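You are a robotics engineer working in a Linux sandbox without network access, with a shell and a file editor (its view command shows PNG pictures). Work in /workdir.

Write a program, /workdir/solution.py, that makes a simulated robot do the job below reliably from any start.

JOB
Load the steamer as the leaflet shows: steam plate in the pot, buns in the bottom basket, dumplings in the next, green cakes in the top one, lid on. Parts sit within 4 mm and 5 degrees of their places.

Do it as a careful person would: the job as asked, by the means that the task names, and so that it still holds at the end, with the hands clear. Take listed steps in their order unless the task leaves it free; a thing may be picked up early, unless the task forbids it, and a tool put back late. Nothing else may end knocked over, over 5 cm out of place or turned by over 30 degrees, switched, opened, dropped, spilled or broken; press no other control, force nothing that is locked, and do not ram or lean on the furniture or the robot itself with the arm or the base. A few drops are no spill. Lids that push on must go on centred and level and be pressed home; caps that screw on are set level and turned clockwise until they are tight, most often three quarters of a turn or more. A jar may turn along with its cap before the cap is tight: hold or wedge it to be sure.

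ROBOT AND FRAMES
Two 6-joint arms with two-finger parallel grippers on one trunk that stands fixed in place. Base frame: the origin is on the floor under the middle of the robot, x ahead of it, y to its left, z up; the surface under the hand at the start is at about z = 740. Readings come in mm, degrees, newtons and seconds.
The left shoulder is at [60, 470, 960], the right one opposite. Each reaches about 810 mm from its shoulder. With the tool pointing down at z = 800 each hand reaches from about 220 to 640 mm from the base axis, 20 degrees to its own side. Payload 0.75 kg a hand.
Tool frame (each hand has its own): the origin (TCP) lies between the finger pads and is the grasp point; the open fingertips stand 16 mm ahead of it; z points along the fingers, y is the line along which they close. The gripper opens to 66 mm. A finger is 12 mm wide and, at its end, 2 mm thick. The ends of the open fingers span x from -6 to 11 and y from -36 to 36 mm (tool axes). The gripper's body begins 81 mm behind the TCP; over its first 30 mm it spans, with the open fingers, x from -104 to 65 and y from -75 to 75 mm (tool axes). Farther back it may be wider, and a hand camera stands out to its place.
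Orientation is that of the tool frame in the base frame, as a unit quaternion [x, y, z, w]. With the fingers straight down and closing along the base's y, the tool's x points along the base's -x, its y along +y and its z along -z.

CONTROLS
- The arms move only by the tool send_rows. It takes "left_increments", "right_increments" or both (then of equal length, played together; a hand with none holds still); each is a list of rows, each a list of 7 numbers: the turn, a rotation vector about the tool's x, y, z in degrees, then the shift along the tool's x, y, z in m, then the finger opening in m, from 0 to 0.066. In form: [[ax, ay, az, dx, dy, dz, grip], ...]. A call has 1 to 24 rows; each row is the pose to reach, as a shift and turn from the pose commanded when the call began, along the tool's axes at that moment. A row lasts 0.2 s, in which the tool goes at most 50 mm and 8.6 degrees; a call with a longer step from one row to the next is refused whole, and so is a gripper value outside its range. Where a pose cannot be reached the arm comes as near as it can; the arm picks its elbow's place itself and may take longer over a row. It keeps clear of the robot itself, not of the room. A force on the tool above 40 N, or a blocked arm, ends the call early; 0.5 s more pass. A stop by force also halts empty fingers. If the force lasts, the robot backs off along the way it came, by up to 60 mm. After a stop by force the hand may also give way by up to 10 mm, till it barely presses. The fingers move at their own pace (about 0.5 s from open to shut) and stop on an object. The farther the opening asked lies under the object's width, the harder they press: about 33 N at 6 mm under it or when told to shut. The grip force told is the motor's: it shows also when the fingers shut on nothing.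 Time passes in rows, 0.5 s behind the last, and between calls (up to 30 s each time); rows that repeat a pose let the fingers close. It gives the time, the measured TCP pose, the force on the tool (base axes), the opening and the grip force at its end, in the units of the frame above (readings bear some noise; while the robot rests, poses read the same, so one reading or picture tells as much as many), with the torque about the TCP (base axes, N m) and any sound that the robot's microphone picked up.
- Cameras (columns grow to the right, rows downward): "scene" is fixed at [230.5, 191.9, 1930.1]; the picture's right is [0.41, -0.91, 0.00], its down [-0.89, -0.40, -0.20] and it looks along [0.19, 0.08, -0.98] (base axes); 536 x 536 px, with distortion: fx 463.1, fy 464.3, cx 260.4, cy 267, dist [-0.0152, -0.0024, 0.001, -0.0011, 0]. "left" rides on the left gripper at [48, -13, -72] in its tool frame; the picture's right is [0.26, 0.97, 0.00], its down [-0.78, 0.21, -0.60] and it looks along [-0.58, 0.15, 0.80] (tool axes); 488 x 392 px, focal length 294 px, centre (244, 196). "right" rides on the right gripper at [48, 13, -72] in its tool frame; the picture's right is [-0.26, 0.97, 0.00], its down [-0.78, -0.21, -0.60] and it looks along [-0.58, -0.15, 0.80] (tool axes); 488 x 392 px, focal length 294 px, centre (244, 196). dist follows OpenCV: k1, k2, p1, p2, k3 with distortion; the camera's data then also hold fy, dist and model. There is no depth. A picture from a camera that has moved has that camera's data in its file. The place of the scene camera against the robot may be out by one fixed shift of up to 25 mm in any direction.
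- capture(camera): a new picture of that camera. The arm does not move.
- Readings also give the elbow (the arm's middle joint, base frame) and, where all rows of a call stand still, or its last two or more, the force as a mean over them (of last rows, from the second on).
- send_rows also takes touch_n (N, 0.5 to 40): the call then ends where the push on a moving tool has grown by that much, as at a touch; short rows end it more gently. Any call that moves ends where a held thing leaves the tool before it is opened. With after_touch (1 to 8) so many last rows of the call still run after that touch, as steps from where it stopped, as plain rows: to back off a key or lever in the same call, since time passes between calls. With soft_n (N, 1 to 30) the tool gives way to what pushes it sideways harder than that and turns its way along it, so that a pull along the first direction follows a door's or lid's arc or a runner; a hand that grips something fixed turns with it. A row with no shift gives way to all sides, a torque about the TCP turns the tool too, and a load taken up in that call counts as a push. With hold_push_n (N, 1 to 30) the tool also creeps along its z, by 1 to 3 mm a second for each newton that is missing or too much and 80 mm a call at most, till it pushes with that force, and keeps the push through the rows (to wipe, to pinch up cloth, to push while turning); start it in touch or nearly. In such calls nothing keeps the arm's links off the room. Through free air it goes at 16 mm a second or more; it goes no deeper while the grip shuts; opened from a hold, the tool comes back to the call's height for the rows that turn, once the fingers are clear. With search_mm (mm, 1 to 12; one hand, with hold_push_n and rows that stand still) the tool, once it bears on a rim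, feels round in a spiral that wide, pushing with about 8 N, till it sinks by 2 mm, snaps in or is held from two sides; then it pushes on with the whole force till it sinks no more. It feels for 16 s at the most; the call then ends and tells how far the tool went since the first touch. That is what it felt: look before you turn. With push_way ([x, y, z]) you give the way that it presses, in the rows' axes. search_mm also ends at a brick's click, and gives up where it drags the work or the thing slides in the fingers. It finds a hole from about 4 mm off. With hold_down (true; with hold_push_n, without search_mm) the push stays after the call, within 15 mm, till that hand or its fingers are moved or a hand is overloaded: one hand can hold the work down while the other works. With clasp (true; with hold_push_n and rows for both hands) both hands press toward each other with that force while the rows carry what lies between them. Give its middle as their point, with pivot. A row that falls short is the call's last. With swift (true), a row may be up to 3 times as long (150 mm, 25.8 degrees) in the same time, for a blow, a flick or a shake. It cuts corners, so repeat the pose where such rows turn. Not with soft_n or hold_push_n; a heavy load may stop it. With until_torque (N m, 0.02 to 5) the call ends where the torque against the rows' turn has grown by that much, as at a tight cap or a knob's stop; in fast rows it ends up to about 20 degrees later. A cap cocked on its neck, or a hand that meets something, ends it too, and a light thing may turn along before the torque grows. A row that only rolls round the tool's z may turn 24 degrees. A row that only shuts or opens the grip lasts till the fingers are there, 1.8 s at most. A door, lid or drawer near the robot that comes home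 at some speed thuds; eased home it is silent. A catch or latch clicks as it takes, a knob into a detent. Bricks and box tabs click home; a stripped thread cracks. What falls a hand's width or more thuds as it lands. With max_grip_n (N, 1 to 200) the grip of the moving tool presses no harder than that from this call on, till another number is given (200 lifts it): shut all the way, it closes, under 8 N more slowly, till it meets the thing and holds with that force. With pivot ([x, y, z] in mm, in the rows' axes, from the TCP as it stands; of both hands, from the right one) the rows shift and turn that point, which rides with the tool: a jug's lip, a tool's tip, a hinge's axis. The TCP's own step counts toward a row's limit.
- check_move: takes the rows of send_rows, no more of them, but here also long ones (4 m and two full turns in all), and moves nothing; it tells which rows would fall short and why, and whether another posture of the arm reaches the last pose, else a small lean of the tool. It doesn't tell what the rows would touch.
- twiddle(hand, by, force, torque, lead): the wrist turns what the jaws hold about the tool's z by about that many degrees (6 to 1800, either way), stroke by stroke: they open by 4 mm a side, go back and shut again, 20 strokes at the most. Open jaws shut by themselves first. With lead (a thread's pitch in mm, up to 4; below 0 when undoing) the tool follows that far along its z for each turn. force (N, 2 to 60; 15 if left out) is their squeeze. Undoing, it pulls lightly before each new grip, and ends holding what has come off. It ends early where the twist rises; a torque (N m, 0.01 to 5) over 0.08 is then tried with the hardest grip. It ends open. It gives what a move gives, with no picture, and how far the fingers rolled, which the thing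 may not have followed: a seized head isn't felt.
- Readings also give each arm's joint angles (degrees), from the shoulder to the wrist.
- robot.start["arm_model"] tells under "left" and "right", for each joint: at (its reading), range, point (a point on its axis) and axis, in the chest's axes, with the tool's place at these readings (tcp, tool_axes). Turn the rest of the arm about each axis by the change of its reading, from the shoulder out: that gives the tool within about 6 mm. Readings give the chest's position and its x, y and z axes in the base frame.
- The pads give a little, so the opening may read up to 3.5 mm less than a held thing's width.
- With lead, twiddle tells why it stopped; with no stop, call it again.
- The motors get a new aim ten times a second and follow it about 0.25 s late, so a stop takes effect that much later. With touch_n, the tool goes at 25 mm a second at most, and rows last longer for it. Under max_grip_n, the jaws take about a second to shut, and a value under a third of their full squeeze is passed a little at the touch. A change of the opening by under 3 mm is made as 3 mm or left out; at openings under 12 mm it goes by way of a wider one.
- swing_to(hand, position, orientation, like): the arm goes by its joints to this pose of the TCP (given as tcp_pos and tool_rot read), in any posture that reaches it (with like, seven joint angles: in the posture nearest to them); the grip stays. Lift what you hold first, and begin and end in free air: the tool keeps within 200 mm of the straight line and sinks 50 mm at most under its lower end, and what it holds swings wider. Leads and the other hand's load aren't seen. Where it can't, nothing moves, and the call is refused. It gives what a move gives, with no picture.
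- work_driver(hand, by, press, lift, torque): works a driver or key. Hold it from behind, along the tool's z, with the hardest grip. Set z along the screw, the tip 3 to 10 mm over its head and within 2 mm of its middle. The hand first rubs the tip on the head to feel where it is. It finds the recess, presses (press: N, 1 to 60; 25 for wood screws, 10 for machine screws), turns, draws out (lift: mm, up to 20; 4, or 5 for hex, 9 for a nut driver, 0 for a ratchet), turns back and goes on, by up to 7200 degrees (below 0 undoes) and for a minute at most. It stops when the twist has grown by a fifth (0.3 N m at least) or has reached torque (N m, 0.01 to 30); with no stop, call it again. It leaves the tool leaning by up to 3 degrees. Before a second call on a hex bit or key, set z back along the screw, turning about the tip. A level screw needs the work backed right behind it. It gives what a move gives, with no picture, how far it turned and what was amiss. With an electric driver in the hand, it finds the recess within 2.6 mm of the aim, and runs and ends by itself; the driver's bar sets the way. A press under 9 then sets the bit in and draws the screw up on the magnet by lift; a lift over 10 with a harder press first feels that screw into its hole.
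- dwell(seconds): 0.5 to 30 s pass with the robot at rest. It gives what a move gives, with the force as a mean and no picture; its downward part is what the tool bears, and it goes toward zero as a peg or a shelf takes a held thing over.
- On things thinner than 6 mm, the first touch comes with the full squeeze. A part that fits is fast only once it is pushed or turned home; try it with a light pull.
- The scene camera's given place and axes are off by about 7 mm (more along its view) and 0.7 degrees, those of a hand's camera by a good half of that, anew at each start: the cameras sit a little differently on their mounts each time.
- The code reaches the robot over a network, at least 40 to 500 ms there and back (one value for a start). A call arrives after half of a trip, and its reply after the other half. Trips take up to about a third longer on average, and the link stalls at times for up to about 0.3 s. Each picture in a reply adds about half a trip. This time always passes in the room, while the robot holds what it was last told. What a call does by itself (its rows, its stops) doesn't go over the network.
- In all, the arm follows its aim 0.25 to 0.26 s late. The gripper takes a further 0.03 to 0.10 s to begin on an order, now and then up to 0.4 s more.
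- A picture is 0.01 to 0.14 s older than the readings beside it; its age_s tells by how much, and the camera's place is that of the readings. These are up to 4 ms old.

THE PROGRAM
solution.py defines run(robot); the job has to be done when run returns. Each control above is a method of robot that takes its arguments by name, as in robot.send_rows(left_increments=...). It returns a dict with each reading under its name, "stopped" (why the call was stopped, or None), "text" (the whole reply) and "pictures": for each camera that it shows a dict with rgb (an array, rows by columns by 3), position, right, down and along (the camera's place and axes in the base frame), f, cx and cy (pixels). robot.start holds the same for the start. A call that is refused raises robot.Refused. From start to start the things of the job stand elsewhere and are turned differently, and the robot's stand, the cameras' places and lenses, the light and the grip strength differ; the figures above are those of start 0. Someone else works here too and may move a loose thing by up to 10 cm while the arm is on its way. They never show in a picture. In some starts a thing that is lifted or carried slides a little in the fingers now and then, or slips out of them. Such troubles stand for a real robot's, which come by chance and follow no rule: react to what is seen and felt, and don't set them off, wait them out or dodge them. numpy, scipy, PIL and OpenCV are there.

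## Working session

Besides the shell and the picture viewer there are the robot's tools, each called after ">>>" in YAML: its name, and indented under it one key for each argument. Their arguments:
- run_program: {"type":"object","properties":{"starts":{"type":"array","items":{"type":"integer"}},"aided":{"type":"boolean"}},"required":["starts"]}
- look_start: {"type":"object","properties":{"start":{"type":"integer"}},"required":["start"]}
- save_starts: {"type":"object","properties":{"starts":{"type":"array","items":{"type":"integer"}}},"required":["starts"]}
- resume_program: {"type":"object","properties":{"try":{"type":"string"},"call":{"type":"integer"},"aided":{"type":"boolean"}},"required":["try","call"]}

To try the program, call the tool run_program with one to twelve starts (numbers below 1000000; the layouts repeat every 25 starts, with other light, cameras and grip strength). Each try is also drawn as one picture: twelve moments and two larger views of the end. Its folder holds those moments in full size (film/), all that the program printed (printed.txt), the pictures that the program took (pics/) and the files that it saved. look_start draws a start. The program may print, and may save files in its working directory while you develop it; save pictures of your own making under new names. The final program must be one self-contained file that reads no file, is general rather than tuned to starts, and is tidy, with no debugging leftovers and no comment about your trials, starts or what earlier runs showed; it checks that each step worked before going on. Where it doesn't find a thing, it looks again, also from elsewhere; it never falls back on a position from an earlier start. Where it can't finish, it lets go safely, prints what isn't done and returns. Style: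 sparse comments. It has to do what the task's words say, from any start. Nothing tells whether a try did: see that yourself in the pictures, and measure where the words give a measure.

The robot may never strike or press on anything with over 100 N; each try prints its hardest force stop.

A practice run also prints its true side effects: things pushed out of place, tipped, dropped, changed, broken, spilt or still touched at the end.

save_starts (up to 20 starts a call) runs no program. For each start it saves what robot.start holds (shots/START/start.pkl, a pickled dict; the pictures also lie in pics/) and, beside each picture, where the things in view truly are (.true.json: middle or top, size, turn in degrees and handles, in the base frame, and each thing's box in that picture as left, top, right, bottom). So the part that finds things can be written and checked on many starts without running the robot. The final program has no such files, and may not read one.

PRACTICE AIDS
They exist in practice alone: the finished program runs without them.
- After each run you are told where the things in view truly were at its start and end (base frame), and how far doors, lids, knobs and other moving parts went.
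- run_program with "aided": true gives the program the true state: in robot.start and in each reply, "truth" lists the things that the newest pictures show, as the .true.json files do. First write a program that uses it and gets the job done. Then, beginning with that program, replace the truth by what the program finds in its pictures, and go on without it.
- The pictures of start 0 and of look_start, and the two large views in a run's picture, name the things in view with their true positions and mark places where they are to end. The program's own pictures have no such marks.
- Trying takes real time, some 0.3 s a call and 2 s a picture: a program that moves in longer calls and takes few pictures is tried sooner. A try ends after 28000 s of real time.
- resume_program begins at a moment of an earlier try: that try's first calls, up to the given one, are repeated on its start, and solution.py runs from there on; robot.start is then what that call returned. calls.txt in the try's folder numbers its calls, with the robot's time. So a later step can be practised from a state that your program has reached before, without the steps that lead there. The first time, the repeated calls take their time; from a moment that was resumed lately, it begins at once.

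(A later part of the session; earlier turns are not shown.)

```bash
cd /workdir && sed -n 1,400p src/e_job.py
```

```text
# ---------------------------------------------------------------- the job

# Tool poses that sweep each arm's side of the table: x, y, z, yaw, lean, roll.
SURVEY = {
    'left': [(330, 700, 1010, 0, -12, 0), (400, 680, 1000, -30, -8, -15), (330, 600, 1020, -20, 10, 12),
             (430, 560, 1000, -55, 0, -20), (300, 480, 1020, 15, -15, -15), (380, 450, 1030, -25, 22, 10),
             (230, 400, 1020, -25, -18, 10), (420, 360, 1010, 0, 20, -18), (400, 280, 1000, 30, 0, -22),
             (330, 260, 1000, -20, 0, 22), (450, 220, 1010, -70, 0, 18), (300, 230, 1000, -60, -10, -15),
             (230, 130, 1000, -15, -20, 12), (370, 90, 1000, 15, 20, 0), (340, 40, 990, 45, 0, -20),
             (290, 50, 980, -50, -5, 20)],
    'right': [(250, -480, 1010, 20, -15, -10), (400, -480, 1010, 35, 0, -20), (520, -430, 1000, 45, 10, 15),
              (360, -450, 1000, 70, 0, 18), (480, -340, 1010, 50, 22, -10), (520, -260, 1000, 95, -5, -15),
              (400, -280, 1010, 10, 0, 20), (240, -280, 1010, 20, -18, -12), (330, -220, 1000, 60, 0, 20),
              (480, -160, 1010, 25, 25, -10), (400, -140, 1000, 60, 10, -22), (230, -100, 1000, 15, -20, -12),
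              (370, -70, 1000, -5, 15, 12), (350, -50, 1010, 40, 22, -15), (300, -20, 1000, 15, 5, 22),
              (330, -100, 990, 80, -5, 10)]}
# From its resting pose the right camera watches the pot.
REST = {'left': (290, 560, 1060, 0, 0), 'right': (400, -470, 1020, 90, 20)}
COUNT = {'pot': 1, 'lid': 1, 'basket': 3, 'plate': 1, **FOOD}
# Where the leaflet puts things: height on the part below, and the foods' radius and first angle from the far handle.
SEAT = {('plate', 'pot'): 74., ('basket', 'pot'): 90., ('basket', 'basket'): 45., ('lid', 'basket'): 45.}
RINGS = {'bun': (41., 45.), 'dumpling': (44., 36.), 'cake': (44., 36.)}
# The tilt from which food falls back on its foot.
RIGHTS_ITSELF = {'bun': 55., 'dumpling': 20., 'cake': 35.}
# The share of its outline that has to show for a thing to count as there. A bun's is often lost in shade.
PRESENT = {'bun': .38, 'dumpling': .42, 'cake': .42, 'plate': .6, 'basket': .62, 'lid': .6}
EASY, BEARABLE = 22., 45.
TRIES = 9
# A pot farther than this from the left shoulder is slid nearer, by at most so much.
FAR, SLIDE = 580., 44.


class Place:
    """Where a thing is to be let go: on a part of the steamer, or freely on the table."""

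    def __init__(self, kind, offset, base=None, yaw=None, tip=0.):
        self.kind, self.offset, self.base, self.yaw, self.tip = kind, np.array(offset, float), base, yaw, tip
        self.nudge, self.lean, self.hover, self.misses = np.zeros(3), 0., 0., 0

    def thing(self):
        return Thing(self.kind, self.base.put(self.offset) if self.base else self.offset)

    def poses(self, pos, rot, yaws):
        """Tool poses for these grasps and yaws. Food may lean towards the left arm on the edge of its foot."""
        goal = self.thing()
        edge = unit((shoulder('left') - goal.pos) * [1, 1, 0]) * .8 * goal.shape.radius
        spin = turn(unit(np.cross(UP, edge)) * self.lean)
        goal = Thing(self.kind, goal.pos + edge - spin @ edge + UP * self.hover, spin @ UP)
        return around(goal, *tipped(goal.shape, pos, rot, self.tip), yaws)

    def missed(self, thing):
        """Leads the next attempt against this one's error."""
        self.misses += 1
        off = (thing.pos - self.thing().pos) * [1, 1, 0]
        if norm(off) < 6:
            self.nudge = .6 * self.nudge - .4 * off


def half_turn(angle):
    return (angle + 90) % 180 - 90


def apart(a, b):
    return norm((a.pos - b.pos)[:2])


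class Job:
    def __init__(self, robot):
        self.robot, self.room = robot, Room()
        self.left, self.right = self.arms = Arm(robot, 'left'), Arm(robot, 'right')
        self.left.other, self.right.other = self.right, self.left
        self.active, self.stack, self.pot_known, self.may_slide = None, [], False, True
        self.wall = np.array([-14., -58., 40.])
        self.dice = np.random.default_rng(1)
        self.to_do = ['steam plate', 'bottom basket', 'buns', 'middle basket', 'dumplings', 'top basket', 'cakes', 'lid']

    # ------------------------------------------------------------ moving about

    def rest(self, arm):
        return arm.joints(np.array(REST[arm.hand][:3]), tool(*REST[arm.hand][3:]))

    def travel(self, arm, q):
        if self.active not in (None, arm):
            self.travel(self.active, self.rest(self.active))
        self.active = arm
        if not arm.load:
            arm.opening = OPEN
        arm.follow(self.room.route(arm, q, self.room.things))

    def view(self, arm, thing, aim=None, like=None, used=(), towards=None):
        """A picture with the thing at about `aim` in the tool's frame, and the tool turned about as given.

        It is taken away from the places used before, or from about the direction given.
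        """
        yaw, lean, far = np.mgrid[0:360:15., -15:61:15., 1:3.1:.5].reshape(3, -1)
        rot, radius = tool(yaw, lean), thing.shape.radius
        pos = thing.middle - np.einsum('nij,nj->ni', rot, np.outer(far, aim or (5 - .5 * radius, 0, 70 + radius)))
        cost = self.room.rate(arm, pos, rot, [], OPEN, self.room.things, margin=10)
        cost += 5 * (far - 1) + (lean / 40) ** 2 + between(rot, arm.pose()[1] if like is None else like) / 40
        eye = pos + rot @ arm.mount()[0]
        for other in used:
            cost += 6 * ramp(unit(eye - thing.middle) @ unit(other - thing.middle), np.cos(.5), 1)
        if towards is not None:
            cost += 30 * norm(unit(eye - thing.middle) - towards)
        order, skin = np.argsort(cost)[:25], thing.put(thing.shape.skin[::3] * [.9, .9, 1] + UP * 2)
        best = min(order, key=lambda i: cost[i] + 12 * hidden(skin, eye[i], self.room.but(thing)).mean())
        if cost[best] > 120:
            raise Trouble('the %s cannot be looked at' % thing.kind)
        self.travel(arm, arm.joints(pos[best], rot[best]))
        return arm.look()

    def views(self, arm, thing, count):
        views = []
        for _ in range(count):
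            views.append(self.view(arm, thing, used=[v.pos for v in views]))
        return views

    def nearer_arm(self, thing):
        return self.left if thing.pos[1] > 0 or (self.active is self.left and thing.pos[1] > -80) else self.right

    # ------------------------------------------------------------ mapping

    def sweep(self, arm, jitter=0.):
        views = []
        for station in SURVEY[arm.hand]:
            station = station + self.dice.uniform(-1, 1, 6) * jitter * [25, 25, 10, 10, 5, 5]
            q = arm.joints(station[:3], tool(*station[3:]))
            if in_range(q) and self.room.gaps(*body(arm, q[None], OPEN), self.room.things).min() > 25:
                self.travel(arm, q)
                views.append(arm.look())
        return views

    def spot_all(self, views):
        found = []
        for kind, count in COUNT.items():
            found += detect(kind, views, found, most=count)
        return found

    def align(self, arm, found, known):
        """Levels the arm's frame on the table and lays it over what the other arm has seen."""
        flat = [t for t in found if t.tilt < 6 and abs(self.room.off_board(t.pos)) > 15]
        pairs = [(t.pos, k.pos) for t in found for k in known if t.kind == k.kind and norm(t.pos - k.pos) < 35]
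        pairs, feet = np.reshape(pairs, (-1, 2, 3)), np.reshape([t.pos for t in flat], (-1, 3))

        def moved(points, v):
            rel = points - shoulder(arm.hand)
            pitched = rel + np.radians(v[1]) * np.cross(unit(np.cross(UP, rel)), rel)
            return shoulder(arm.hand) + pitched @ turn(UP * v[0]).T + v[2:]

        def errors(v):
            return np.r_[moved(feet, v)[:, 2] - self.room.level(feet),
                         (moved(pairs[:, 0], v) - pairs[:, 1])[:, :2].ravel() / 2, v / [1, .4, 8, 8, 6]]

        v = least_squares(errors, np.zeros(5), loss='soft_l1').x
        arm.cal[:2] += v[:2]
        arm.shift = arm.shift + v[2:]
        dbg('align', arm.hand, v, len(pairs), errors(v)[:len(feet)])

    def survey(self):
        for arm in self.arms[::-1]:
            arm.swing(self.rest(arm))
        views, features = {}, []
        for arm in self.arms:
            views[arm] = []
            for jitter in (0., 1., 1.):
                views[arm] += self.sweep(arm, jitter)
                points, doubt = calibrate(arm, views[arm])
                dbg('calibrated', arm.hand, len(points), float(doubt), arm.cal)
                if doubt < .45:
                    break
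            else:
                raise Trouble('the %s camera could not be calibrated' % arm.hand)
            features.append(points)
            arm.grey = table_grey(views[arm])
            for view in views[arm]:
                view.update()
            self.room.board = find_board(views[arm])
            self.align(arm, self.spot_all(views[arm]), self.room.things)
            for view in views[arm]:
                view.update()
            self.merge(arm, self.spot_all(views[arm]), views[arm])
        views = views[self.left] + views[self.right]
        self.room.board = find_board(views)
        for kind, count in COUNT.items():
            if len(self.loose(kind)) > count:
                ranked = sorted(self.loose(kind), key=lambda t: -fit(t, facing(t, views), self.room.but(t)).match)
                dbg('SURPLUS', [(t.kind, t.pos) for t in ranked[count:]])
                self.room.things = self.room.but(*ranked[count:])
        self.stack = self.stock('pot', 1)[:1]
        if not self.stack:
            raise Trouble('the pot cannot be found')
        self.room.leaflet = find_leaflet(np.vstack(features), self.stack[0])
        self.room.things = self.real(self.room.things)
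        self.room.extent = cv2.convexHull(np.float32([t.pos[:2] for t in self.room.things]))
        dbg('board', self.room.board, 'leaflet', self.room.leaflet)
        for t in self.room.things: dbg('thing', t.kind, t.middle, float(t.tilt), float(t.match), t.points, t.yaw)
        for kind, count in COUNT.items():
            self.stock(kind, count - (kind == 'pot'))

    def real(self, things):
        """These things without the leaflet's drawings of them."""
        return [t for t in things if t in self.stack or self.room.off_leaflet(t.middle) > 10]

    def merge(self, arm, found, views):
        for thing in self.real(found):
            twins = [t for t in self.room.things if clash(t, thing)]
            if not twins:
                self.room.things.append(thing)
                if thing.kind == 'basket':
                    thing.yaw = slat_direction(thing, facing(thing, views))
            elif twins[0].kind == thing.kind in ('plate', *FOOD) and thing.pos[1] * SIDE[arm.hand] > 0:
                twins[0].become(thing)

    def levels(self, kind):
        """The heights at which a thing of this kind can have come to lie."""
        top = [t for t in self.stack if t.kind != 'plate' or kind in FOOD][-1:]
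        if kind in FOOD:
            return [z + k for z in [TABLE] + [t.pos[2] + FLOOR - BOARD / 2 for t in top] for k in (0, 20)]
        return [TABLE + 4, TABLE + 22] + [t.pos[2] + SEAT.get((kind, t.kind), 0) + 4 for t in top]

    def loose(self, kind):
        return [t for t in self.room.but(*self.stack) if t.kind == kind]

    def stock(self, kind, count):
        """The loose things of this kind, after a look all over the table if there are too few."""
        for arm in self.arms:
            missing = count - len(self.loose(kind))
            if missing > 0:
                dbg('STOCK', kind, missing, arm.hand)
                views = self.sweep(arm, 1.)
                if self.stack and arm is self.left:
                    views += self.views(arm, self.stack[-1], 2)
                self.merge(arm, detect(kind, views, self.room.things, self.levels(kind), missing), views)
        return self.loose(kind)

    def lying_on(self, part):
        return [t for t in self.room.things if t.kind in FOOD and t.middle[2] > part.pos[2]
                and norm((t.middle - part.pos)[:2]) < part.shape.radius - 8]

    def refit(self, thing, views, least, **spreads):
        """Updates the thing from the views. False if it is not there, None if they do not show its place."""
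        seen = fit(thing, views, self.room.but(thing), **spreads)
        dbg('  refit', thing.kind, seen.middle, seen.middle - thing.middle, 'tilt', float(seen.tilt), 'match', float(seen.match), seen.points) if seen.points else None
        if seen.points < 20:
            return None
        if seen.match > least:
            thing.become(seen)
        return seen.match > least

    def examine(self, thing):
        """Measures the thing from close by, however it lies. False if it is not there."""
        views = self.views(self.nearer_arm(thing), thing, 3)
        seen = fit_tumbled(thing, views, self.room.but(thing))
        dbg('examined', seen.middle, float(seen.tilt), float(seen.match), seen.points)
        if seen.match < PRESENT[thing.kind] + .06 * (thing.kind in FOOD):
            return False
        thing.become(seen)
        if thing.kind == 'basket':
            thing.yaw = slat_direction(thing, views)
        return True

    def search(self, thing):
        """Looks around for a thing that is no longer where it was, and drops it from the map if it is gone."""
        dbg('SEARCH', thing.kind, thing.pos)
        arm, others, views = self.nearer_arm(thing), self.room.but(thing), []
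        centre = Thing('lid', thing.pos)
        for _ in range(5):
            views.append(self.view(arm, centre, (-40, 0, 180), used=[v.pos for v in views]))
            found = self.real(detect(thing.kind, views, others, self.levels(thing.kind))) if len(views) > 1 else []
            if found:
                thing.become(found[0])
                dbg('found', thing.middle, float(thing.tilt), float(found[0].match), found[0].points)
                if self.examine(thing):
                    return
        self.room.things.remove(thing)
        raise Trouble('a %s is gone from its place' % thing.kind)

    def confirm(self, thing):
        if not self.examine(thing):
            self.search(thing)

    # ------------------------------------------------------------ planning

    def pick_costs(self, arm, thing, things, roomy=(18, 8)):
        pos, rot = around(thing, *grasps(thing)[:2], YAWS)
        ways, width = [-rot[..., 2] * APPROACH, UP * LIFT], GRIPS[thing.kind][2]
        return np.array([self.room.rate(arm, pos, rot, ways, min(width + k, OPEN), things + [thing]) for k in roomy])

    def put_costs(self, arm, place, things, pos, rot, yaws=YAWS):
        return self.room.rate(arm, *place.poses(pos, rot, yaws), [UP * LIFT], GRIPS[place.kind][2] + 6, things)

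    def choose_release(self, piece, place):
        """Sets how far the food leans and hovers as it is let go, so that the fingers clear the basket's rim."""
        (pos, rot, cost), totals = grasps(place.thing()), {}
        for place.lean, place.hover in itertools.product((0., 4., 8., 12., 16.), (0., 4.)):
            best = (self.put_costs(self.left, place, self.room.but(piece), pos, rot).min(1) + cost).min()
            totals[place.lean, place.hover] = best + place.lean / 2 + 1.3 * place.hover
        place.lean, place.hover = min(totals, key=totals.get)
        dbg('  lean', place.lean, place.hover, np.array(list(totals.values())))

    def plan(self, arm, thing, place):
        """Cost, tool pose and opening of the best grasp that also serves at the place."""
        others, (pos, rot, cost) = self.room.but(thing), grasps(thing)
        pick = self.pick_costs(arm, thing, others) + cost[:, None]
        put = self.put_costs(arm, place, others, pos, rot, YAWS + (0 if place.yaw is None else place.yaw - thing.yaw))
        any_way = put.min(1, keepdims=True)
        if place.yaw is not None:
            any_way = np.minimum(any_way + 20, np.minimum(put, np.roll(put, len(YAWS) // 2, 1)))
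        total = pick + any_way
        k, g, y = np.unravel_index(np.argmin(total), total.shape)
        pos, rot = around(thing, pos[g:g + 1], rot[g:g + 1], YAWS[y:y + 1])
        dbg('  plan', arm.hand, thing.kind, 'grasp', int(g), 'yaw', float(YAWS[y]), 'cost', float(pick[k, g, y]), float(total[k, g, y]))
        return total[k, g, y], pos[0, 0], rot[0, 0], min(GRIPS[thing.kind][2] + (18, 8)[k], OPEN)

    def level_spots(self, radius):
        spots = GRID[::4, ::4].reshape(-1, 3)
        edge = self.room.off_board(spots)
        on_table = np.array([cv2.pointPolygonTest(self.room.extent, tuple(s[:2]), True) > 0 for s in spots])
        spots = spots[(edge < -28) | (on_table & (edge > radius + 8))]
        return spots + np.outer(self.room.level(spots), UP)

    def best_relay(self, thing, place, things, tip=0., drop=0.):
        """Cost, arm, place and food in the way for bringing the thing to where the left arm can take it on."""
        pos, rot, cost = grasps(Thing(thing.kind, thing.pos))
        final = self.put_costs(self.left, place, things, pos, rot).min(1) + cost
        pos, rot, cost = grasps(thing)
        spots = self.level_spots(thing.shape.radius)
        gaps = np.array([norm((spots - t.pos)[:, :2]) - t.shape.radius - 14 * (t.kind == 'pot')
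                         for t in things]) - thing.shape.radius
        movable = [thing.kind not in FOOD and t.kind in FOOD and t in self.room.things for t in things]
        cleared = (gaps < 10) & np.array(movable)[:, None]
        room = np.where(cleared, 99, gaps).min(0)
        crowding = np.where(room > 8, 8 * np.exp(-abs(room) / (60 if tumbled(thing) else 12)), np.inf)
        crowding += 6 * cleared.sum(0) + norm(spots - thing.pos) / 80
        best = np.inf, None, None, []
        for arm in self.arms:
            pick, tried = self.pick_costs(arm, thing, things).min((0, 2)) + cost, []
            far = np.array([norm((spots - shoulder(hand))[:, :2]) for hand in ('left', arm.hand)])
            for i in np.argsort(crowding + (np.maximum(far - 560, 0) ** 2).sum(0) / 2500):
                if len(tried) < 10 and pick.min() + crowding[i] < best[0] and all(norm(spots[i] - s) > 25 for s in tried):
                    tried.append(spots[i])
                    there = Place(thing.kind, spots[i] + UP * drop, tip=tip)
                    rest = list(itertools.compress(things, ~cleared[:, i]))
                    total = ((pick + self.put_costs(arm, there, rest, pos, rot).min(1)).min() + crowding[i]
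                             + (self.pick_costs(self.left, Thing(thing.kind, spots[i]), rest, (18,)).min((0, 2)) + final).min())
                    if total < best[0]:
                        best = total, arm, there, list(itertools.compress(things, cleared[:, i]))
        dbg('  relay', thing.kind, tip, drop, float(best[0]), best[1] and best[1].hand, best[2] and best[2].offset, [t.kind for t in best[3]])
        return best

    # ------------------------------------------------------------ handling

    def approach(self, arm, thing, place):
        """Brings the open fingers before the thing and measures it. Returns the tool pose and opening that grasp it."""
        cost, pos, rot, opening = self.plan(arm, thing, place)
        views = [self.view(arm, thing, like=rot, used=[pos - rot[..., 2] * APPROACH + rot @ arm.mount()[0]])]
        tilt, least = {'dumpling': 8., 'cake': 8.}.get(thing.kind, 2.), PRESENT[thing.kind]
        for attempt in range(5):
            before = thing.middle
            if not (self.refit(thing, views, least, side=4. if attempt else 7., up=3. if attempt else 2., tilt=tilt)
                    and fit(thing, views[-1:], self.room.but(thing), side=2., up=2., tilt=2.).match > least):
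                self.search(thing)
                raise Trouble('the %s had been moved' % thing.kind)
            if thing.kind == 'basket':
                thing.yaw = slat_direction(thing, views)
            self.check_neighbours(thing, views[-1])
            pos = pos + thing.middle - before
            if attempt and norm(pos - arm.pose()[0] - rot[..., 2] * APPROACH) < 9:
                return pos, rot, opening
            cost, pos, rot, opening = self.plan(arm, thing, place)
            if cost > 4 * BEARABLE:
                raise Trouble('the %s cannot be grasped there' % thing.kind)
            self.travel(arm, arm.joints(pos - rot[..., 2] * APPROACH, rot))
            views[1:] = [arm.look()]
        raise Trouble('the %s does not keep still' % thing.kind)

    def check_neighbours(self, thing, view):
        for other in self.room.but(thing, *self.stack):
            if apart(other, thing) < 130 + thing.shape.radius:
                if self.refit(other, [view], PRESENT[other.kind] - .1, side=3., up=1., tilt=1.) is False:
                    self.confirm(other)

    def take(self, arm, thing, place):
        pos, rot, opening = self.approach(arm, thing, place)
        radius, _, width, force = GRIPS[thing.kind]
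        arm.set_fingers(opening)
        arm.line(pos, rot)
        for _ in range(3):
            arm.set_fingers(0., max_grip_n=force)
            if arm.width < width + 2.5:
                break
            arm.lower(-2.)
        dbg('grasped', thing.kind, arm.width, (arm.pose()[0] - pos) @ rot)
        if not width - 3.3 < arm.width < width + 2.5:
            raise Trouble('the grasp missed the %s' % thing.kind)
        pos, rot = arm.taken_at = arm.pose()
        self.room.things.remove(thing)
        arm.load = Thing(thing.kind, (thing.pos - pos) @ rot, thing.axis @ rot)
```

```bash
cd /workdir && sed -n 401,790p src/e_job.py; cat src/z_dev.py build.sh; ls probes
```

```text
        arm.load.pos[1] += radius * np.sign(arm.load.middle[1]) - arm.load.middle[1]
        arm.load.yaw = None if thing.yaw is None else thing.yaw - heading(rot)
        arm.grasp = arm.load.copy()
        arm.line(pos + UP * LIFT, rot)
        self.check_load(arm, arm.look())
        if radius:
            # A basket swings about the pinched spot as the pads close on its wall.
            arm.load.yaw += np.degrees((arm.load.middle - arm.grasp.middle)[0] / arm.grasp.middle[1])

    def check_load(self, arm, view):
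        """Refits the load, which can slide between the pads and swing about their line."""
        (pos, rot), guess = arm.pose(), arm.carried(arm.grasp)
        turns = rot.T * np.array([[1.], [1. if guess.kind == 'bun' else 4.], [1.]])
        slides = np.array([[2.1, 0, 1.3], [0, .5, 0], [-.3, 0, .5]]) if guess.kind in FOOD else np.diag([3., .5, 3.])
        modes = np.vstack([np.c_[slides @ rot.T, np.zeros((3, 3))],
                           np.c_[np.cross(np.radians(turns), guess.middle - pos - rot @ PINCH), turns]])
        seen = fit(guess, [view], modes=modes)
        dbg('  load', (seen.middle - guess.middle) @ rot, 'axis', 57.3 * (seen.axis - guess.axis) @ rot, 'match', float(seen.match), seen.points, arm.width)
        if seen.points > 15 and seen.match > (.7 if seen.kind == 'plate' else .4):
            arm.load.become(Thing(seen.kind, (seen.pos - pos) @ rot, seen.axis @ rot))

    def put_pose(self, arm, place, keep=False):
        """The tool pose that stands the load on its place: the best one, or the one turned as now."""
        (pos, rot), held, goal = arm.pose(), arm.carried(arm.load), place.thing()
        pos, rot = ((pos - held.pos) @ upright(held.axis))[None], (upright(held.axis).T @ rot)[None]
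        turned = heading(tipped(goal.shape, pos, rot, place.tip)[1][0])
        yaws, extra = heading(arm.pose()[1]) - turned + (np.zeros(1) if keep else np.arange(-180, 180, 5.)), 0
        if place.yaw is not None:
            twist = half_turn(place.yaw - arm.load.yaw - heading(arm.pose()[1]))
            extra = 0 if keep else 20 * (np.arange(-180, 180, 5) % 180 != 0) + abs(np.arange(-180, 180, 5) + twist) / 30
            yaws = yaws + (0 if keep and abs(twist) > 15 else twist)
        if not keep:
            cost = self.put_costs(arm, place, self.room.things, pos, rot, yaws)[0] + extra
            dbg('  put', float(cost.min()))
            if cost.min() > 4 * BEARABLE:
                raise Trouble('the %s cannot be put down as it is held' % held.kind)
            yaws = yaws[[np.argmin(cost)]]
        pos, rot = place.poses(pos, rot, yaws)
        return pos[0, 0] + place.nudge, rot[0, 0]

    def put(self, arm, thing, place):
        pos, rot = self.put_pose(arm, place)
        self.travel(arm, arm.joints(pos + UP * LIFT, rot))
        if place.base:
            self.watch_pot()
        self.check_load(arm, arm.look())
        above, press = (0. if place.hover else 5., .5) if thing.kind in FOOD else (17., 2.5)
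        pos, rot = self.put_pose(arm, place, keep=True)
        if thing.kind == 'plate' and place.base:  # centred before it enters the pot's collar
            arm.settle(arm.joints(pos + UP * 29, rot), 1., arm.load.pos)
            above = 6.
        arm.line(*arm.pose(arm.raised(arm.joints(pos, rot), above)))
        if thing.kind not in ('cake', 'plate'):  # their outlines are unsure this low down
            self.check_load(arm, arm.look())
        pos, rot = self.put_pose(arm, place, keep=True)
        if place.base:
            arm.settle(arm.raised(arm.joints(pos, rot), above), .65, arm.load.pos)
        if not place.hover:
            arm.lower(arm.pose()[0][2] - pos[2] + press)
        dbg('  down', arm.carried(arm.load).pos - place.thing().pos, float(arm.carried(arm.load).tilt))
        if arm.pose()[0][2] - pos[2] > 10:
            arm.line(pos + UP * LIFT, rot, 8.)
            self.pot_known &= not place.base
            raise Trouble('something is in the way of the %s' % thing.kind)
        self.release(arm, thing, None if place.tip else place.thing())

    def release(self, arm, thing, there=None):
        thing.become(there or arm.carried(arm.load))
        thing.yaw = None if arm.load.yaw is None else arm.load.yaw + heading(arm.pose()[1])
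        self.room.things.append(thing)
        arm.load = None
        self.back_off(arm, thing)

    def back_off(self, arm, thing):
        arm.set_fingers(min(GRIPS[thing.kind][2] + (6 if thing.kind in FOOD else 14), OPEN))
        pos, rot = arm.pose()
        for way in (UP * LIFT, -rot[:, 2] * LIFT, UP * LIFT / 2):
            if in_range(arm.joints(pos + way, rot), .08):
                return arm.line(pos + way, rot, 8.)

    def transfer(self, arm, thing, place):
        dbg('TRANSFER', arm.hand, thing.kind, thing.pos, place.thing().pos, place.tip)
        try:
            self.take(arm, thing, place)
            self.put(arm, thing, place)
        except Exception as trouble:
            dbg('failed:', trouble)
            self.recover(arm, thing, isinstance(trouble, Slip))
            raise

    def recover(self, arm, thing, slipped):
        """Frees the hand after a transfer went wrong: puts the load back, or looks where it fell."""
        if not arm.load:
            if arm.opening < OPEN:
                self.back_off(arm, thing)
            return
        if not slipped:
            try:
                pos, rot = arm.taken_at
                self.travel(arm, arm.joints(pos + UP * LIFT, rot))
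                arm.line(pos, rot, 8.)
            except Trouble as trouble:
                print('while putting back:', trouble)
        below = Thing(thing.kind, arm.carried(arm.load).middle)
        floors = [t.pos[2] + (FLOOR if thing.kind in FOOD else t.shape.height)
                  for t in self.stack if apart(t, below) < t.shape.radius]
        below.pos[2] = max(floors + [self.room.level(below.pos)])
        self.release(arm, thing, below)
        self.search(thing)

    def relay(self, thing, place, to_beat=np.inf, reserved=()):
        """Sets the thing down where the left arm gets at it well, unless that costs more than given.

        Food that has tumbled is turned towards upright on the way.
        """
        ways, things = [(0., 0.)], self.room.but(thing) + list(reserved)
        if tumbled(thing):
            most = RIGHTS_ITSELF[thing.kind]
            ways += [(most / 2, 0.), (most, 0.), (most, 10.), (most, 22.), (min(thing.tilt, 90.), 0.), (thing.tilt, 0.)]
        options = []
        for tip, drop in ways:
            options.append(self.best_relay(thing, place, things, tip, drop))
            if options[-1][0] < BEARABLE:
                break
        cost, arm, there, in_way = min(options, key=lambda option: option[0])
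        if min(cost, to_beat) > 3 * BEARABLE:
            self.confirm(thing)
            raise Trouble('the %s is out of reach' % thing.kind)
        if cost >= to_beat:
            return False
        for piece in in_way:
            self.set_aside(piece, [there.thing()])
        overturned = tumbled(thing)
        self.transfer(arm, thing, there)
        if overturned:
            self.search(thing)
        return True

    def set_aside(self, piece, reserved=()):
        self.relay(piece, Place(piece.kind, UP * 270, self.stack[0]), reserved=reserved)

    def bring(self, thing, place):
        if thing.kind in FOOD:
            self.choose_release(thing, place)
        for relays in range(4):
            direct = self.plan(self.left, thing, place)[0]
            if direct < EASY or (relays and not tumbled(thing)) or not self.relay(thing, place, direct):
                break
        self.transfer(self.left, thing, place)

    # ------------------------------------------------------------ the pot

    def shift_steamer(self, shift):
        pot = self.stack[0]
        for thing in [t for t in self.room.things if t is pot or (apart(t, pot) < 80 and t.pos[2] > pot.pos[2] + 50)]:
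            thing.pos = thing.pos + shift

    def to_axis(self, point):
        pot = self.stack[0]
        return (pot.put(UP * (point - pot.pos)[2]) - point) * [1, 1, 0]

    def wall_seen(self):
        """Where the right camera sees the pot's wall, counted from the pot's mapped place."""
        spot = red_wall(self.right.look(), self.stack[0])
        dbg('  wall', None if spot is None else spot - self.stack[0].pos - self.wall)
        return self.wall if spot is None else spot - self.stack[0].pos

    def watch_pot(self):
        shift = self.wall_seen() - self.wall
        if norm(shift) > 18:
            self.shift_steamer(shift)
            self.pot_known = False
            raise Trouble('the pot had been moved')

    def measure(self, top):
        """Fits the pot and the topmost part from the same views, taken around the near handle."""
        pot, self.pot_known = self.stack[0], False
        for _ in range(4):
            inward = shoulder('left') - pot.pos
            near = np.degrees(np.arctan2(inward[1], inward[0]))
            near += 0 if pot.yaw is None else np.clip(half_turn(pot.yaw - near), -40, 40)
            centre = Thing('lid', [*pot.pos[:2], (pot.middle[2] + top.middle[2]) / 2])
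            views = [self.view(self.left, centre, (-110, 0, 165), towards=turn(UP * (near + angle)) @ [.55, 0, .84])
                     for angle in (-60, 0, 60)]
            up, tilt = (1.5, 1.) if top.kind in ('pot', 'plate') else (.3, .02)
            seen = max((fit(pot, views, self.room.but(pot), side, up, tilt) for side in (2., 7.)), key=worth)
            dbg('  pot', seen.pos, seen.pos - pot.pos, float(seen.match), seen.points, [np.round(v.pos - pot.pos).tolist() for v in views])
            found = seen.points > 45 and seen.match > .5
            shift = seen.pos - pot.pos if found else self.wall_seen() - self.wall
            self.shift_steamer(shift)
            if found and norm(shift) < 12:
                break
        else:
            raise Trouble('the pot cannot be measured')
        pot.axis = seen.axis
        pot.yaw, self.wall, self.pot_known = handle_direction(pot, views[1:2]), self.wall_seen(), True
        dbg('  handle', float(pot.yaw), 57.3 * pot.axis[:2])
        if top is not pot:
            if not self.refit(top, views, .5, side=3., up=3., tilt=1.5):
                if top in self.stack:
                    raise Trouble('the %s is not where it was' % top.kind)
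                self.search(top)
            elif top.kind == 'basket':
                top.yaw = slat_direction(top, views)

    def slide_pot(self):
        """Brings a far pot a little nearer to the left arm."""
        pot = self.stack[0]
        spots = pot.pos + np.vstack([circle(72) * SLIDE * k for k in (0, .5, .75, 1)])
        room = np.min([norm((spots - t.pos)[:, :2]) - t.shape.radius - 18 * (t.kind in FOOD) for t in self.room.but(pot)]
                      + [self.room.off_board(spots) + 6], axis=0) - pot.shape.radius
        far = norm((spots - shoulder('left'))[:, :2]) + 3 * np.maximum(-room, 0)
        goal, lag = spots[np.argmin(far)], 3.
        dbg('SLIDE', goal - pot.pos, float(far[0]), float(far.min()))
        if far[0] > FAR and far.min() < far[0] - 15:
            for _ in range(2):
                way = (goal - pot.pos) * [1, 1, 0]
                if 6 < norm(way) < SLIDE + 1 and abs(lag) < 22:
                    self.draw(pot, way + unit(way) * lag)
                    lag += (goal - pot.pos) @ unit(way) - 2

    def draw(self, pot, way):
        """Draws the empty pot along with the open fingers inside it."""
        arm = self.left
        for lean in (12, 24, 36):
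            rot = tool(np.degrees(np.arctan2(-way[1], -way[0])), lean)
            touch = pot.pos + unit(way) * (44 - lean / 3) + UP * 81 - rot[:, 2] * 16
            clear = touch - unit(way) * 14
            if in_range(arm.joints(np.array([clear + UP * LIFT, touch + way]), rot), -.1).all():
                self.travel(arm, arm.joints(clear + UP * LIFT, rot))
                self.watch_pot()
                arm.line(clear, rot)
                self.shift_steamer(way)
                try:
                    arm.line(touch + way, rot, 5.)
                    dbg('  slid', way, arm.pose()[0] - touch)
                finally:
                    self.pot_known = self.may_slide = False
                    arm.line(arm.pose()[0] - unit(way) * 12, rot)
                    arm.line(arm.pose()[0] + UP * LIFT, rot)
                return self.measure(pot)

    # ------------------------------------------------------------ the leaflet's steps

    def sits(self, part, place, slack):
        """Whether the part is in its place, to a fine tolerance that each step of slack widens."""
        pot, goal = self.stack[0], place.thing()
        off = max(apart(part, goal), norm(self.to_axis(part.pos)) - max(norm(self.to_axis(place.base.pos)) - 2, 0))
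        twist = 0 if place.yaw is None else abs(half_turn(part.yaw - pot.yaw))
        tilt = np.degrees(norm(part.axis - pot.axis))
        dbg('SEATED', part.kind, part.pos - goal.pos, 'pot', -self.to_axis(part.pos)[:2], float(tilt), float(twist), slack)
        return (off < 2.4 + .35 * slack and twist < 2.8 + .45 * slack
                and abs(part.pos[2] - goal.pos[2]) < 3 + .3 * slack and tilt < 1.5 + .3 * slack)

    def seat(self, place, part=None):
        """Sets a part on the steamer, if need be again, till it is measured to sit in its place."""
        pot, kind, base = self.stack[0], place.kind, place.base
        for _ in range(TRIES):
            try:
                if not self.pot_known:
                    self.measure(part if part in self.room.things and apart(part, pot) < 40 else self.stack[-1])
                if self.may_slide:
                    self.slide_pot()
                    self.may_slide = False
                way = self.to_axis(base.put(UP * SEAT[kind, base.kind]))
                place.offset = UP * SEAT[kind, base.kind] + way / max(norm(way), 1)
                place.yaw = pot.yaw if kind == 'basket' else None
                if part not in self.room.things:
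                    if not (self.stock(kind, 1) or self.stock(kind, 1)):
                        break
                    part = min(self.loose(kind), key=lambda t: apart(t, pot))
                if apart(part, pot) > 40:
                    for piece in self.lying_on(part):
                        self.set_aside(piece)
                self.bring(part, place)
                self.measure(part)
                if self.sits(part, place, min(place.misses, 3)):
                    self.room.things = self.room.but(*set(self.lying_on(base)) - set(self.lying_on(part)))
                    self.stack.append(part)
                    return part
                place.missed(part)
            except Trouble as trouble:
                print('trying again:', trouble)
        raise Trouble('the %s could not be seated' % kind)

    def inspect(self, basket):
        """Measures the basket and all that lies in it."""
        if not self.pot_known:
            self.measure(basket)
        views = self.views(self.left, basket, 2)
        seen = fit(basket, views, self.room.but(basket), side=2., up=1., tilt=.3)
        dbg('  basket', seen.pos - basket.pos, float(seen.match), seen.points)
        self.pot_known = seen.match > .5 and apart(seen, basket) < 3.5
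        if not self.pot_known:
            self.measure(basket)
            views = self.views(self.left, basket, 2)
            seen = fit(basket, views, self.room.but(basket), side=2., up=1., tilt=.3)
        for piece in self.lying_on(basket):
            expected = piece.pos = piece.pos + seen.pos - basket.pos
            least, tilt = (.42, 1.) if piece.kind == 'bun' else (.54, 4.)
            if self.refit(piece, views, least, side=3., up=1.5, tilt=tilt) and norm(piece.pos - expected) < 6:
                piece.pos = piece.pos - seen.pos + basket.pos
            else:
                self.confirm(piece)

    def next_move(self, basket, kind, places):
        """The piece to move next and its place in the basket, or None when all lie right."""
        pieces, inside = self.loose(kind), self.lying_on(basket)
        for piece in inside:
            place = min(places, key=lambda p: apart(p.thing(), piece))
            dbg('  lies', piece.kind, piece.pos - place.thing().pos, float(piece.tilt), place.misses)
            crowded = any(apart(place.thing(), other) < 1.9 * piece.shape.radius for other in inside if other is not piece)
            if piece.kind != kind or (crowded and apart(place.thing(), piece) > 12):
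                return piece, None
        for piece in sorted(inside, key=lambda t: -min(apart(p.thing(), t) for p in places)):
            place = min(places, key=lambda p: apart(p.thing(), piece))
            off = apart(place.thing(), piece)
            if (off > 3.7 or piece.tilt > 12 or piece.pos[2] - place.thing().pos[2] > 6
                    or (off > 2.7 + .4 * place.misses and self.plan(self.left, piece, place)[0] < 15 * off)):
                place.missed(piece)
                return piece, place
        for place in sorted(places, key=lambda p: -norm(p.thing().pos - shoulder('left'))):
            if all(apart(place.thing(), piece) > 12 for piece in inside):
                return min([t for t in pieces if t not in inside], key=lambda t: norm(t.pos - shoulder('left'))), place

    def fill(self, seat, kind):
        """Lays the food in its ring in the top basket, the far places first."""
        pot, basket, (radius, first) = self.stack[0], self.stack[-1], RINGS[kind]
        places, ahead = [Place(kind, UP, basket) for _ in range(FOOD[kind])], half_turn(pot.yaw)
        for attempt in range(2 * TRIES + len(places)):
            try:
                if attempt:
                    self.inspect(basket)
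                    self.keep_seated(basket, seat)
                yaw = ahead + (half_turn(pot.yaw - ahead) + half_turn(basket.yaw - ahead)) / 2 + first
                for place, way in zip(places, circle(len(places)) @ turn(UP * yaw).T):
                    place.offset = way * radius + UP * FLOOR + self.to_axis(basket.pos) / 2
                if all(len(self.stock(kind, len(places))) < len(places) for _ in range(2)):
                    break
                move = self.next_move(basket, kind, places)
                if move:
                    self.bring(*move) if move[1] else self.set_aside(move[0])
                    continue
                self.measure(basket)
                if self.sits(basket, seat, 4):
                    return
            except Trouble as trouble:
                print('trying again:', trouble)
        raise Trouble('the %ss could not be laid in their places' % kind)

    def keep_seated(self, basket, seat):
        """Seats a basket again, with all that is in it, if it has been nudged off its place."""
        if not self.sits(basket, seat, 4):
            self.stack.pop()
            try:
                self.seat(seat, basket)
            finally:
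                self.stack += [basket] * (basket not in self.stack)
            self.inspect(basket)

    def load(self):
        self.survey()
        base = self.stack[0]
        self.seat(Place('plate', UP, base))
        self.to_do.pop(0)
        for kind in FOOD:
            place = Place('basket', UP, base)
            base = self.seat(place)
            self.to_do.pop(0)
            self.fill(place, kind)
            self.to_do.pop(0)
        self.seat(Place('lid', UP, base))
        self.to_do.pop(0)

    def park(self):
        if self.active:
            self.travel(self.active, self.rest(self.active))


def run(robot):
    job = Job(robot)
    for work in (job.load, job.park):
        try:
            work()
        except Exception as trouble:
            print('stopped:', trouble)
            dbg(__import__('traceback').format_exc())
    print('not done: ' + ', '.join(job.to_do) if job.to_do else 'the steamer is loaded')


# dev logging
import pickle as _pk, time as _time, traceback as _tb, sys as _sys
_FITS, _JOB = [], []
class _Spy:
    def __init__(s, robot):
        s._r = robot; s.start = robot.start; s.Refused = robot.Refused; s.log = [('start', {}, s._strip(robot.start))]
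    def _strip(s, r):
        r = dict(r)
        if r.get('pictures'): r['pictures'] = {k: {a: b for a, b in v.items() if a != 'rgb'} for k, v in r['pictures'].items()}
        return r
    def __getattr__(s, name):
        def call(**k):
            try: r = getattr(s._r, name)(**k)
            except s.Refused as e:
                s.log.append((name, k, {'refused': str(e)})); raise
            s.log.append((name, k, s._strip(r))); return r
        return call
_look, _fit, _init = Arm.look, fit, Job.__init__
def _spy_look(arm):
    v = _look(arm); v.index = len(SPY.log) - 1; return v
def _spy_init(job, robot):
    _init(job, robot); _JOB.append(job)
def fit(thing, views, others=(), *a, **k):
    k.update(zip(('side', 'up', 'tilt'), a)); out = _fit(thing, views, others, **k); t = lambda o: (o.kind, o.pos.copy(), o.axis.copy())
    _FITS.append(dict(call=len(SPY.log), by=_sys._getframe(1).f_code.co_name + '<' + _sys._getframe(2).f_code.co_name, guess=t(thing), views=[(v.index, v.arm.hand, v.width) for v in views], others=[t(o) for o in others], k=k, out=t(out), match=out.match, points=out.points))
    return out
Arm.look, Job.__init__ = _spy_look, _spy_init
_run = run
def run(robot, where='.'):
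    global SPY
    SPY = spy = _Spy(robot); t = _time.time(); c = _time.process_time()
    try: _run(spy)
    except Exception: print(_tb.format_exc()[-330:]); _NOTES.append(_tb.format_exc())
    finally:
        if where == '.':
            _pk.dump(spy.log, open('log.pkl', 'wb'))
            open('notes.txt', 'w').write('\n'.join(_NOTES))
        _pk.dump(dict(fits=_FITS, arms={a.hand: (a.cal, a.shift, a.grey) for a in _JOB[0].arms}), open(where + '/fits.pkl', 'wb'))
        print('calls', len(spy.log), 'real', round(_time.time() - t), 'cpu', round(_time.process_time() - c))
#!/bin/bash
cd /workdir/src; cat a_*.py b_*.py c_*.py d_*.py e_*.py ${1:+../probes/$1} z_dev.py > ../solution.py; cd ..; python3 -c "import solution"
settle.py
```

```bash
cd /workdir && grep -v '   follow\|   route' runs/018_start47/notes.txt | awk '$1>=370' | cut -c1-170 | head -150; cat runs/018_start47/printed.txt
```

```text
       [ 0.00729908,  0.99997336]]), array([ 75.55643463, 255.24508667])) leaflet (array([-0.86497556, -0.06309961,  0.49783102]), np.float64(-244.63037254739507), np.flo
371   load [ 0.6 -0.7  0.6] axis [-0.5  0.1 -0.1] match 0.50 47 33.80
371   put 2.91
373   wall [-0.   0.4  0. ]
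374   load [ 0.4 -1.   0.8] axis [-1.   0.1 -0.2] match 0.63 48 33.80
376   load [ 0.5 -0.7  0.9] axis [-0.8 -0.1 -0.2] match 0.70 48 33.80
378   down [ 0.1 -0.2  1. ] 7.97
384   basket [ 0.3  0.2 -0.1] 0.80 448
384   refit dumpling [543.8 115.3 904.1] [ 0.1 -0.3 -0.1] tilt 0.83 match 0.73 136
384   refit dumpling [569.2 159.4 904.3] [ 0.  -0.4 -0.2] tilt 1.07 match 0.71 136
384   refit dumpling [492.6 126.6 904.1] [-0.8  1.  -0.5] tilt 0.69 match 0.70 129
384 SEATED basket [-1.  -0.1  0. ] pot [-1.  -0.1] 0.04 0.00 4
384   lies dumpling [ 0.   0.7 -0.2] 0.83 0
384   lies dumpling [-0.8 -0.5 -0.2] 1.07 0
384   lies dumpling [-0.7  1.2 -0.5] 0.69 0
384   lean 8.00 0.00 [ 9.8 13.7 10.1 12.2  9.1 12.8 11.2 14.5 14.2 17.4]
384   plan left dumpling grasp 0 yaw 190.00 cost 3.73 8.66
384 TRANSFER left dumpling [436.7  34.9 739.8] [535.  197.8 889.6] 0.00
384   plan left dumpling grasp 0 yaw 190.00 cost 3.73 8.66
386   refit dumpling [437.6  35.1 755. ] [ 1.1  0.2 -0. ] tilt 0.15 match 0.75 68
386   refit lid [518.3 -54.5 763.4] [ 0.6 -0.6 -0.1] tilt 0.18 match 0.81 160
386   plan left dumpling grasp 0 yaw 190.00 cost 3.89 8.82
389   refit dumpling [437.2  35.  755.7] [-0.4 -0.1  0.7] tilt 0.92 match 0.57 136
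389   refit lid [517.1 -55.  763. ] [-1.2 -0.5 -0.4] tilt 0.05 match 0.78 106
389   refit dumpling [375.2 -46.2 762.9] [ 0.8 -0.4  0.1] tilt 0.38 match 0.61 39
393 grasped dumpling 34.00 [-1.  -0.7 -0.4]
395   load [0.4 0.8 0.4] axis [-0.7  0.9 -0.1] match 0.30 47 34.00
395   put 4.15
396 failed: the dumpling slipped out of the fingers
398 SEARCH dumpling [407.5  78.2 748. ]
402 found [483.7  41.1 761. ] 178.63 0.75 96
409 examined [484.8  41.5 760.8] 178.94 0.58 144
413   basket [0.7 0.2 0.3] 0.79 415
413   refit dumpling [544.2 115.3 904. ] [-0.1 -0.  -0.5] tilt 0.33 match 0.65 136
413   refit dumpling [569.9 159.7 904.1] [ 0.3  0.3 -0.6] tilt 0.33 match 0.72 133
413   refit dumpling [492.8 126.8 904.6] [-0.2  0.3  0.1] tilt 1.59 match 0.63 117
413 SEATED basket [-1.  -0.1  0. ] pot [-1.  -0.1] 0.04 0.00 4
413   lies dumpling [-0.1  0.5 -0.7] 0.33 0
413   lies dumpling [-0.4  0.  -0.7] 0.33 0
413   lies dumpling [-0.7  1.6 -0.4] 1.59 0
413   lean 8.00 0.00 [ 9.9 13.6  9.9 12.   9.1 12.8 11.2 14.5 14.2 17.4]
413   plan left dumpling grasp 0 yaw 0.00 cost inf inf
413   relay dumpling 0.00 0.00 inf None None []
413   relay dumpling 10.00 0.00 inf None None []
413   relay dumpling 20.00 0.00 inf None None []
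413   relay dumpling 20.00 10.00 inf None None []
413   relay dumpling 20.00 22.00 220361.50 left [294. 108. 770.] []
413   relay dumpling 90.00 0.00 24.15 right [294.  96. 748.] []
413 TRANSFER right dumpling [485.1  41.5 776. ] [294.  96. 748.] 90.00
413   plan right dumpling grasp 13 yaw 110.00 cost 13.03 14.74
418   refit dumpling [484.3  40.8 760.9] [-0.6 -0.7  0.1] tilt 178.62 match 0.73 48
418   refit lid [517.4 -54.7 762.9] [ 0.3  0.2 -0.2] tilt 0.20 match 0.80 121
418   plan right dumpling grasp 13 yaw 10.00 cost 12.88 14.59
421   refit dumpling [484.   41.2 761.2] [-0.2  0.4  0.3] tilt 178.69 match 0.62 96
421   refit lid [516.8 -54.2 763. ] [-0.6  0.6  0.1] tilt 0.40 match 0.71 192
425 grasped dumpling 35.10 [ 3.5  2.6 -3.7]
427   load [ 0.5 -0.8  0.8] axis [ 1.  -0.3  0.6] match 0.77 33 35.10
427   put 1.71
431   load [ 0.1 -0.2  1.1] axis [ 0.8 -0.2  0.4] match 0.46 33 34.70
433   load [ 0.4 -0.2  0.8] axis [ 1.7 -0.1  1. ] match 0.30 33 34.70
434   down [ 2.2 -0.1 19. ] 90.20
436 SEARCH dumpling [296.2  95.9 767. ]
442 found [282.3 107.7 768.4] 86.87 0.66 136
448 examined [282.5 106.9 767.7] 89.92 0.58 201
448   plan left dumpling grasp 16 yaw 310.00 cost 28.48 60.36
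448   relay dumpling 0.00 0.00 19.66 left [294. 132. 748.] []
448 TRANSFER left dumpling [293.3  96.1 767.7] [294. 132. 748.] 0.00
448   plan left dumpling grasp 24 yaw 150.00 cost 9.31 12.12
451   refit dumpling [277.8 108.  764.9] [-4.8  1.1 -2.8] tilt 78.72 match 0.50 48
451   plan left dumpling grasp 26 yaw 120.00 cost 2.96 5.78
453   refit dumpling [280.2 106.9 765.2] [ 2.4 -1.1  0.3] tilt 86.35 match 0.44 97
457 grasped dumpling 35.10 [ 1.4  0.4 -1.6]
459   load [-0.9 -0.1 -0.4] axis [ 1.1 -0.2 -3.2] match 0.30 32 35.10
459   put 116.68
462   load [-0.6  0.  -0.4] axis [ 1.3  0.3 -3.5] match 0.35 33 35.10
464   load [0.1 0.1 0.3] axis [-0.7  0.3  2.6] match 0.24 33 35.10
465   down [ 8.2 -8.6 22.2] 3.00
466 failed: something is in the way of the dumpling
471 SEARCH dumpling [281.9 107.3 748. ]
475 found [281.9 105.3 765.8] 89.42 0.64 96
481 examined [282.4 105.5 766.9] 88.18 0.56 184
485   basket [0.  0.  0.6] 0.75 410
485   refit dumpling [543.2 115.1 904.6] [-0.3 -0.   0.3] tilt 0.67 match 0.65 136
485   refit dumpling [568.6 159.3 905. ] [-0.7 -0.2  0.6] tilt 0.19 match 0.74 132
485   refit dumpling [492.  126.6 905.1] [-0.1 -0.   0.2] tilt 1.06 match 0.65 119
485 SEATED basket [-1.  -0.1  0. ] pot [-1.  -0.1] 0.04 0.00 4
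485   lies dumpling [-0.5  0.3 -0.4] 0.67 0
485   lies dumpling [-1.  -0.1 -0.1] 0.19 0
485   lies dumpling [-1.   1.5 -0.2] 1.06 0
485   lean 8.00 0.00 [ 9.9 13.9 10.2 12.3  9.1 12.9 11.3 14.5 14.2 17.4]
485   plan left dumpling grasp 12 yaw 310.00 cost 1.88 67.30
485   relay dumpling 0.00 0.00 16.41 left [294. 132. 748.] []
485 TRANSFER left dumpling [292.3  93.9 766.4] [294. 132. 748.] 0.00
485   plan left dumpling grasp 24 yaw 130.00 cost 6.03 8.84
488   refit dumpling [281.9 105.3 765.8] [-0.4 -0.1 -1.1] tilt 89.83 match 0.57 48
488   plan left dumpling grasp 24 yaw 150.00 cost 10.19 13.00
492   refit dumpling [282.1 105.  766.1] [ 0.2 -0.4  0.4] tilt 97.50 match 0.53 96
497 grasped dumpling 34.90 [ 4.1 -0.7 -2.2]
499   load [ 0.  -0.1  0. ] axis [ 0.3 -0.1 -0.8] match 0.26 33 34.90
499   put 92.53
503   load [0.4 0.2 0.3] axis [-0.2  0.   0.7] match 0.29 31 34.90
505   load [0.3 0.4 0.1] axis [-0.2  0.1  0.5] match 0.31 32 34.90
506   down [ 3.8 -4.2 18.5] 3.67
507 failed: something is in the way of the dumpling
513 SEARCH dumpling [284.2 104.1 748. ]
519 found [282.7 105.5 765. ] 89.94 0.67 102
525 examined [284.1 105.2 767. ] 88.68 0.58 184
529   basket [0.4 0.4 0.6] 0.76 411
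529   refit dumpling [543.6 115.4 904.7] [-0. -0.  0.] tilt 0.28 match 0.64 136
529   refit dumpling [569.5 159.8 904.6] [ 0.5  0.2 -0.5] tilt 0.10 match 0.73 133
529   refit dumpling [492.2 126.9 905.1] [-0.3 -0.1  0. ] tilt 0.82 match 0.62 120
529 SEATED basket [-1.  -0.1  0. ] pot [-1.  -0.1] 0.04 0.00 4
529   lies dumpling [-0.5  0.4 -0.4] 0.28 0
529   lies dumpling [-0.5  0.1 -0.6] 0.10 0
529   lies dumpling [-1.3  1.4 -0.1] 0.82 0
529   lean 8.00 0.00 [ 9.9 13.7 10.  12.1  9.1 12.8 11.2 14.5 14.2 17.4]
529   plan left dumpling grasp 12 yaw 310.00 cost 1.95 67.34
529   relay dumpling 0.00 0.00 16.46 left [294. 132. 748.] []
529 TRANSFER left dumpling [294.1  93.7 766.6] [294. 132. 748.] 0.00
529   plan left dumpling grasp 24 yaw 130.00 cost 6.09 8.90
532   refit dumpling [281.9 106.3 765.1] [-2.1  1.1 -1.9] tilt 78.72 match 0.53 48
532   plan left dumpling grasp 26 yaw 120.00 cost 3.20 6.01
534   refit dumpling [282.9 105.4 764.6] [ 0.9 -0.9 -0.5] tilt 87.91 match 0.46 105
538 grasped dumpling 35.10 [ 1.3 -0.7 -0.6]
540   load [-1.  -0.3 -0.4] axis [ 2.  -0.4 -5.9] match 0.32 32 35.10
540   put 109.65
543   load [0.2 0.3 0.2] axis [-0.3  0.2  1.3] match 0.28 31 35.10
545   load [0.1 0.3 0.1] axis [-0.4  0.1  1.5] match 0.23 32 35.10
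546   down [ 6.1 -5.7 20.9] 2.93
547 failed: something is in the way of the dumpling
552 SEARCH dumpling [284.9 106.1 748. ]
556 found [284.2 104.5 765.5] 89.96 0.69 102
562 examined [285.2 104.8 767. ] 88.29 0.53 184
566   basket [ 0.5 -0.  -0.1] 0.77 411
566   refit dumpling [544.  114.9 903.6] [ 0.4 -0.1 -0.4] tilt 0.48 match 0.66 136
566   refit dumpling [569.7 159.5 903.8] [ 0.1  0.  -0.1] tilt 0.12 match 0.76 133
566   refit dumpling [492.4 126.4 904.2] [ 0.1 -0.1 -0.3] tilt 0.68 match 0.67 118
566 SEATED basket [-1.  -0.1  0. ] pot [-1.  -0.1] 0.04 0.00 4
566   lies dumpling [-0.2  0.3 -0.8] 0.48 0
566   lies dumpling [-0.5  0.1 -0.6] 0.12 0
566   lies dumpling [-1.1  1.3 -0.4] 0.68 0
566   lean 8.00 0.00 [ 9.9 13.6  9.9 12.1  9.1 12.8 11.2 14.5 14.2 17.4]
566   plan left dumpling grasp 15 yaw 300.00 cost 10.14 65.83
566   relay dumpling 0.00 0.00 15.44 left [294. 132. 748.] []
566 TRANSFER left dumpling [295.1  93.2 766.6] [294. 132. 748.] 0.00
566   plan left dumpling grasp 24 yaw 130.00 cost 5.06 7.88
569   refit dumpling [284.5 104.2 766. ] [-0.7 -0.6 -1. ] tilt 91.60 match 0.54 48
569   plan left dumpling grasp 24 yaw 150.00 cost 10.32 13.14
573   refit dumpling [284.8 103.8 766.6] [ 0.3 -0.4  0.6] tilt 98.23 match 0.52 96
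578 grasped dumpling 34.70 [ 5.   0.1 -2.5]
trying again: the dumpling slipped out of the fingers
trying again: something is in the way of the dumpling
trying again: something is in the way of the dumpling
trying again: something is in the way of the dumpling
trying again: the dumpling slipped out of the fingers
trying again: the dumpling had been moved
trying again: the dumpling had been moved
trying again: the dumpling cannot be put down as it is held
trying again: something is in the way of the dumpling
trying again: the dumpling had been moved
trying again: the dumpling had been moved
trying again: the dumpling had been moved
trying again: the dumpling had been moved
trying again: the dumpling had been moved
trying again: the dumpling had been moved
trying again: the grasp missed the dumpling
trying again: the dumpling does not keep still
trying again: the dumpling had been moved
trying again: the dumpling had been moved
stopped: the dumplings could not be laid in their places
not done: dumplings, top basket, cakes, lid
calls 967 real 3235 cpu 502
```

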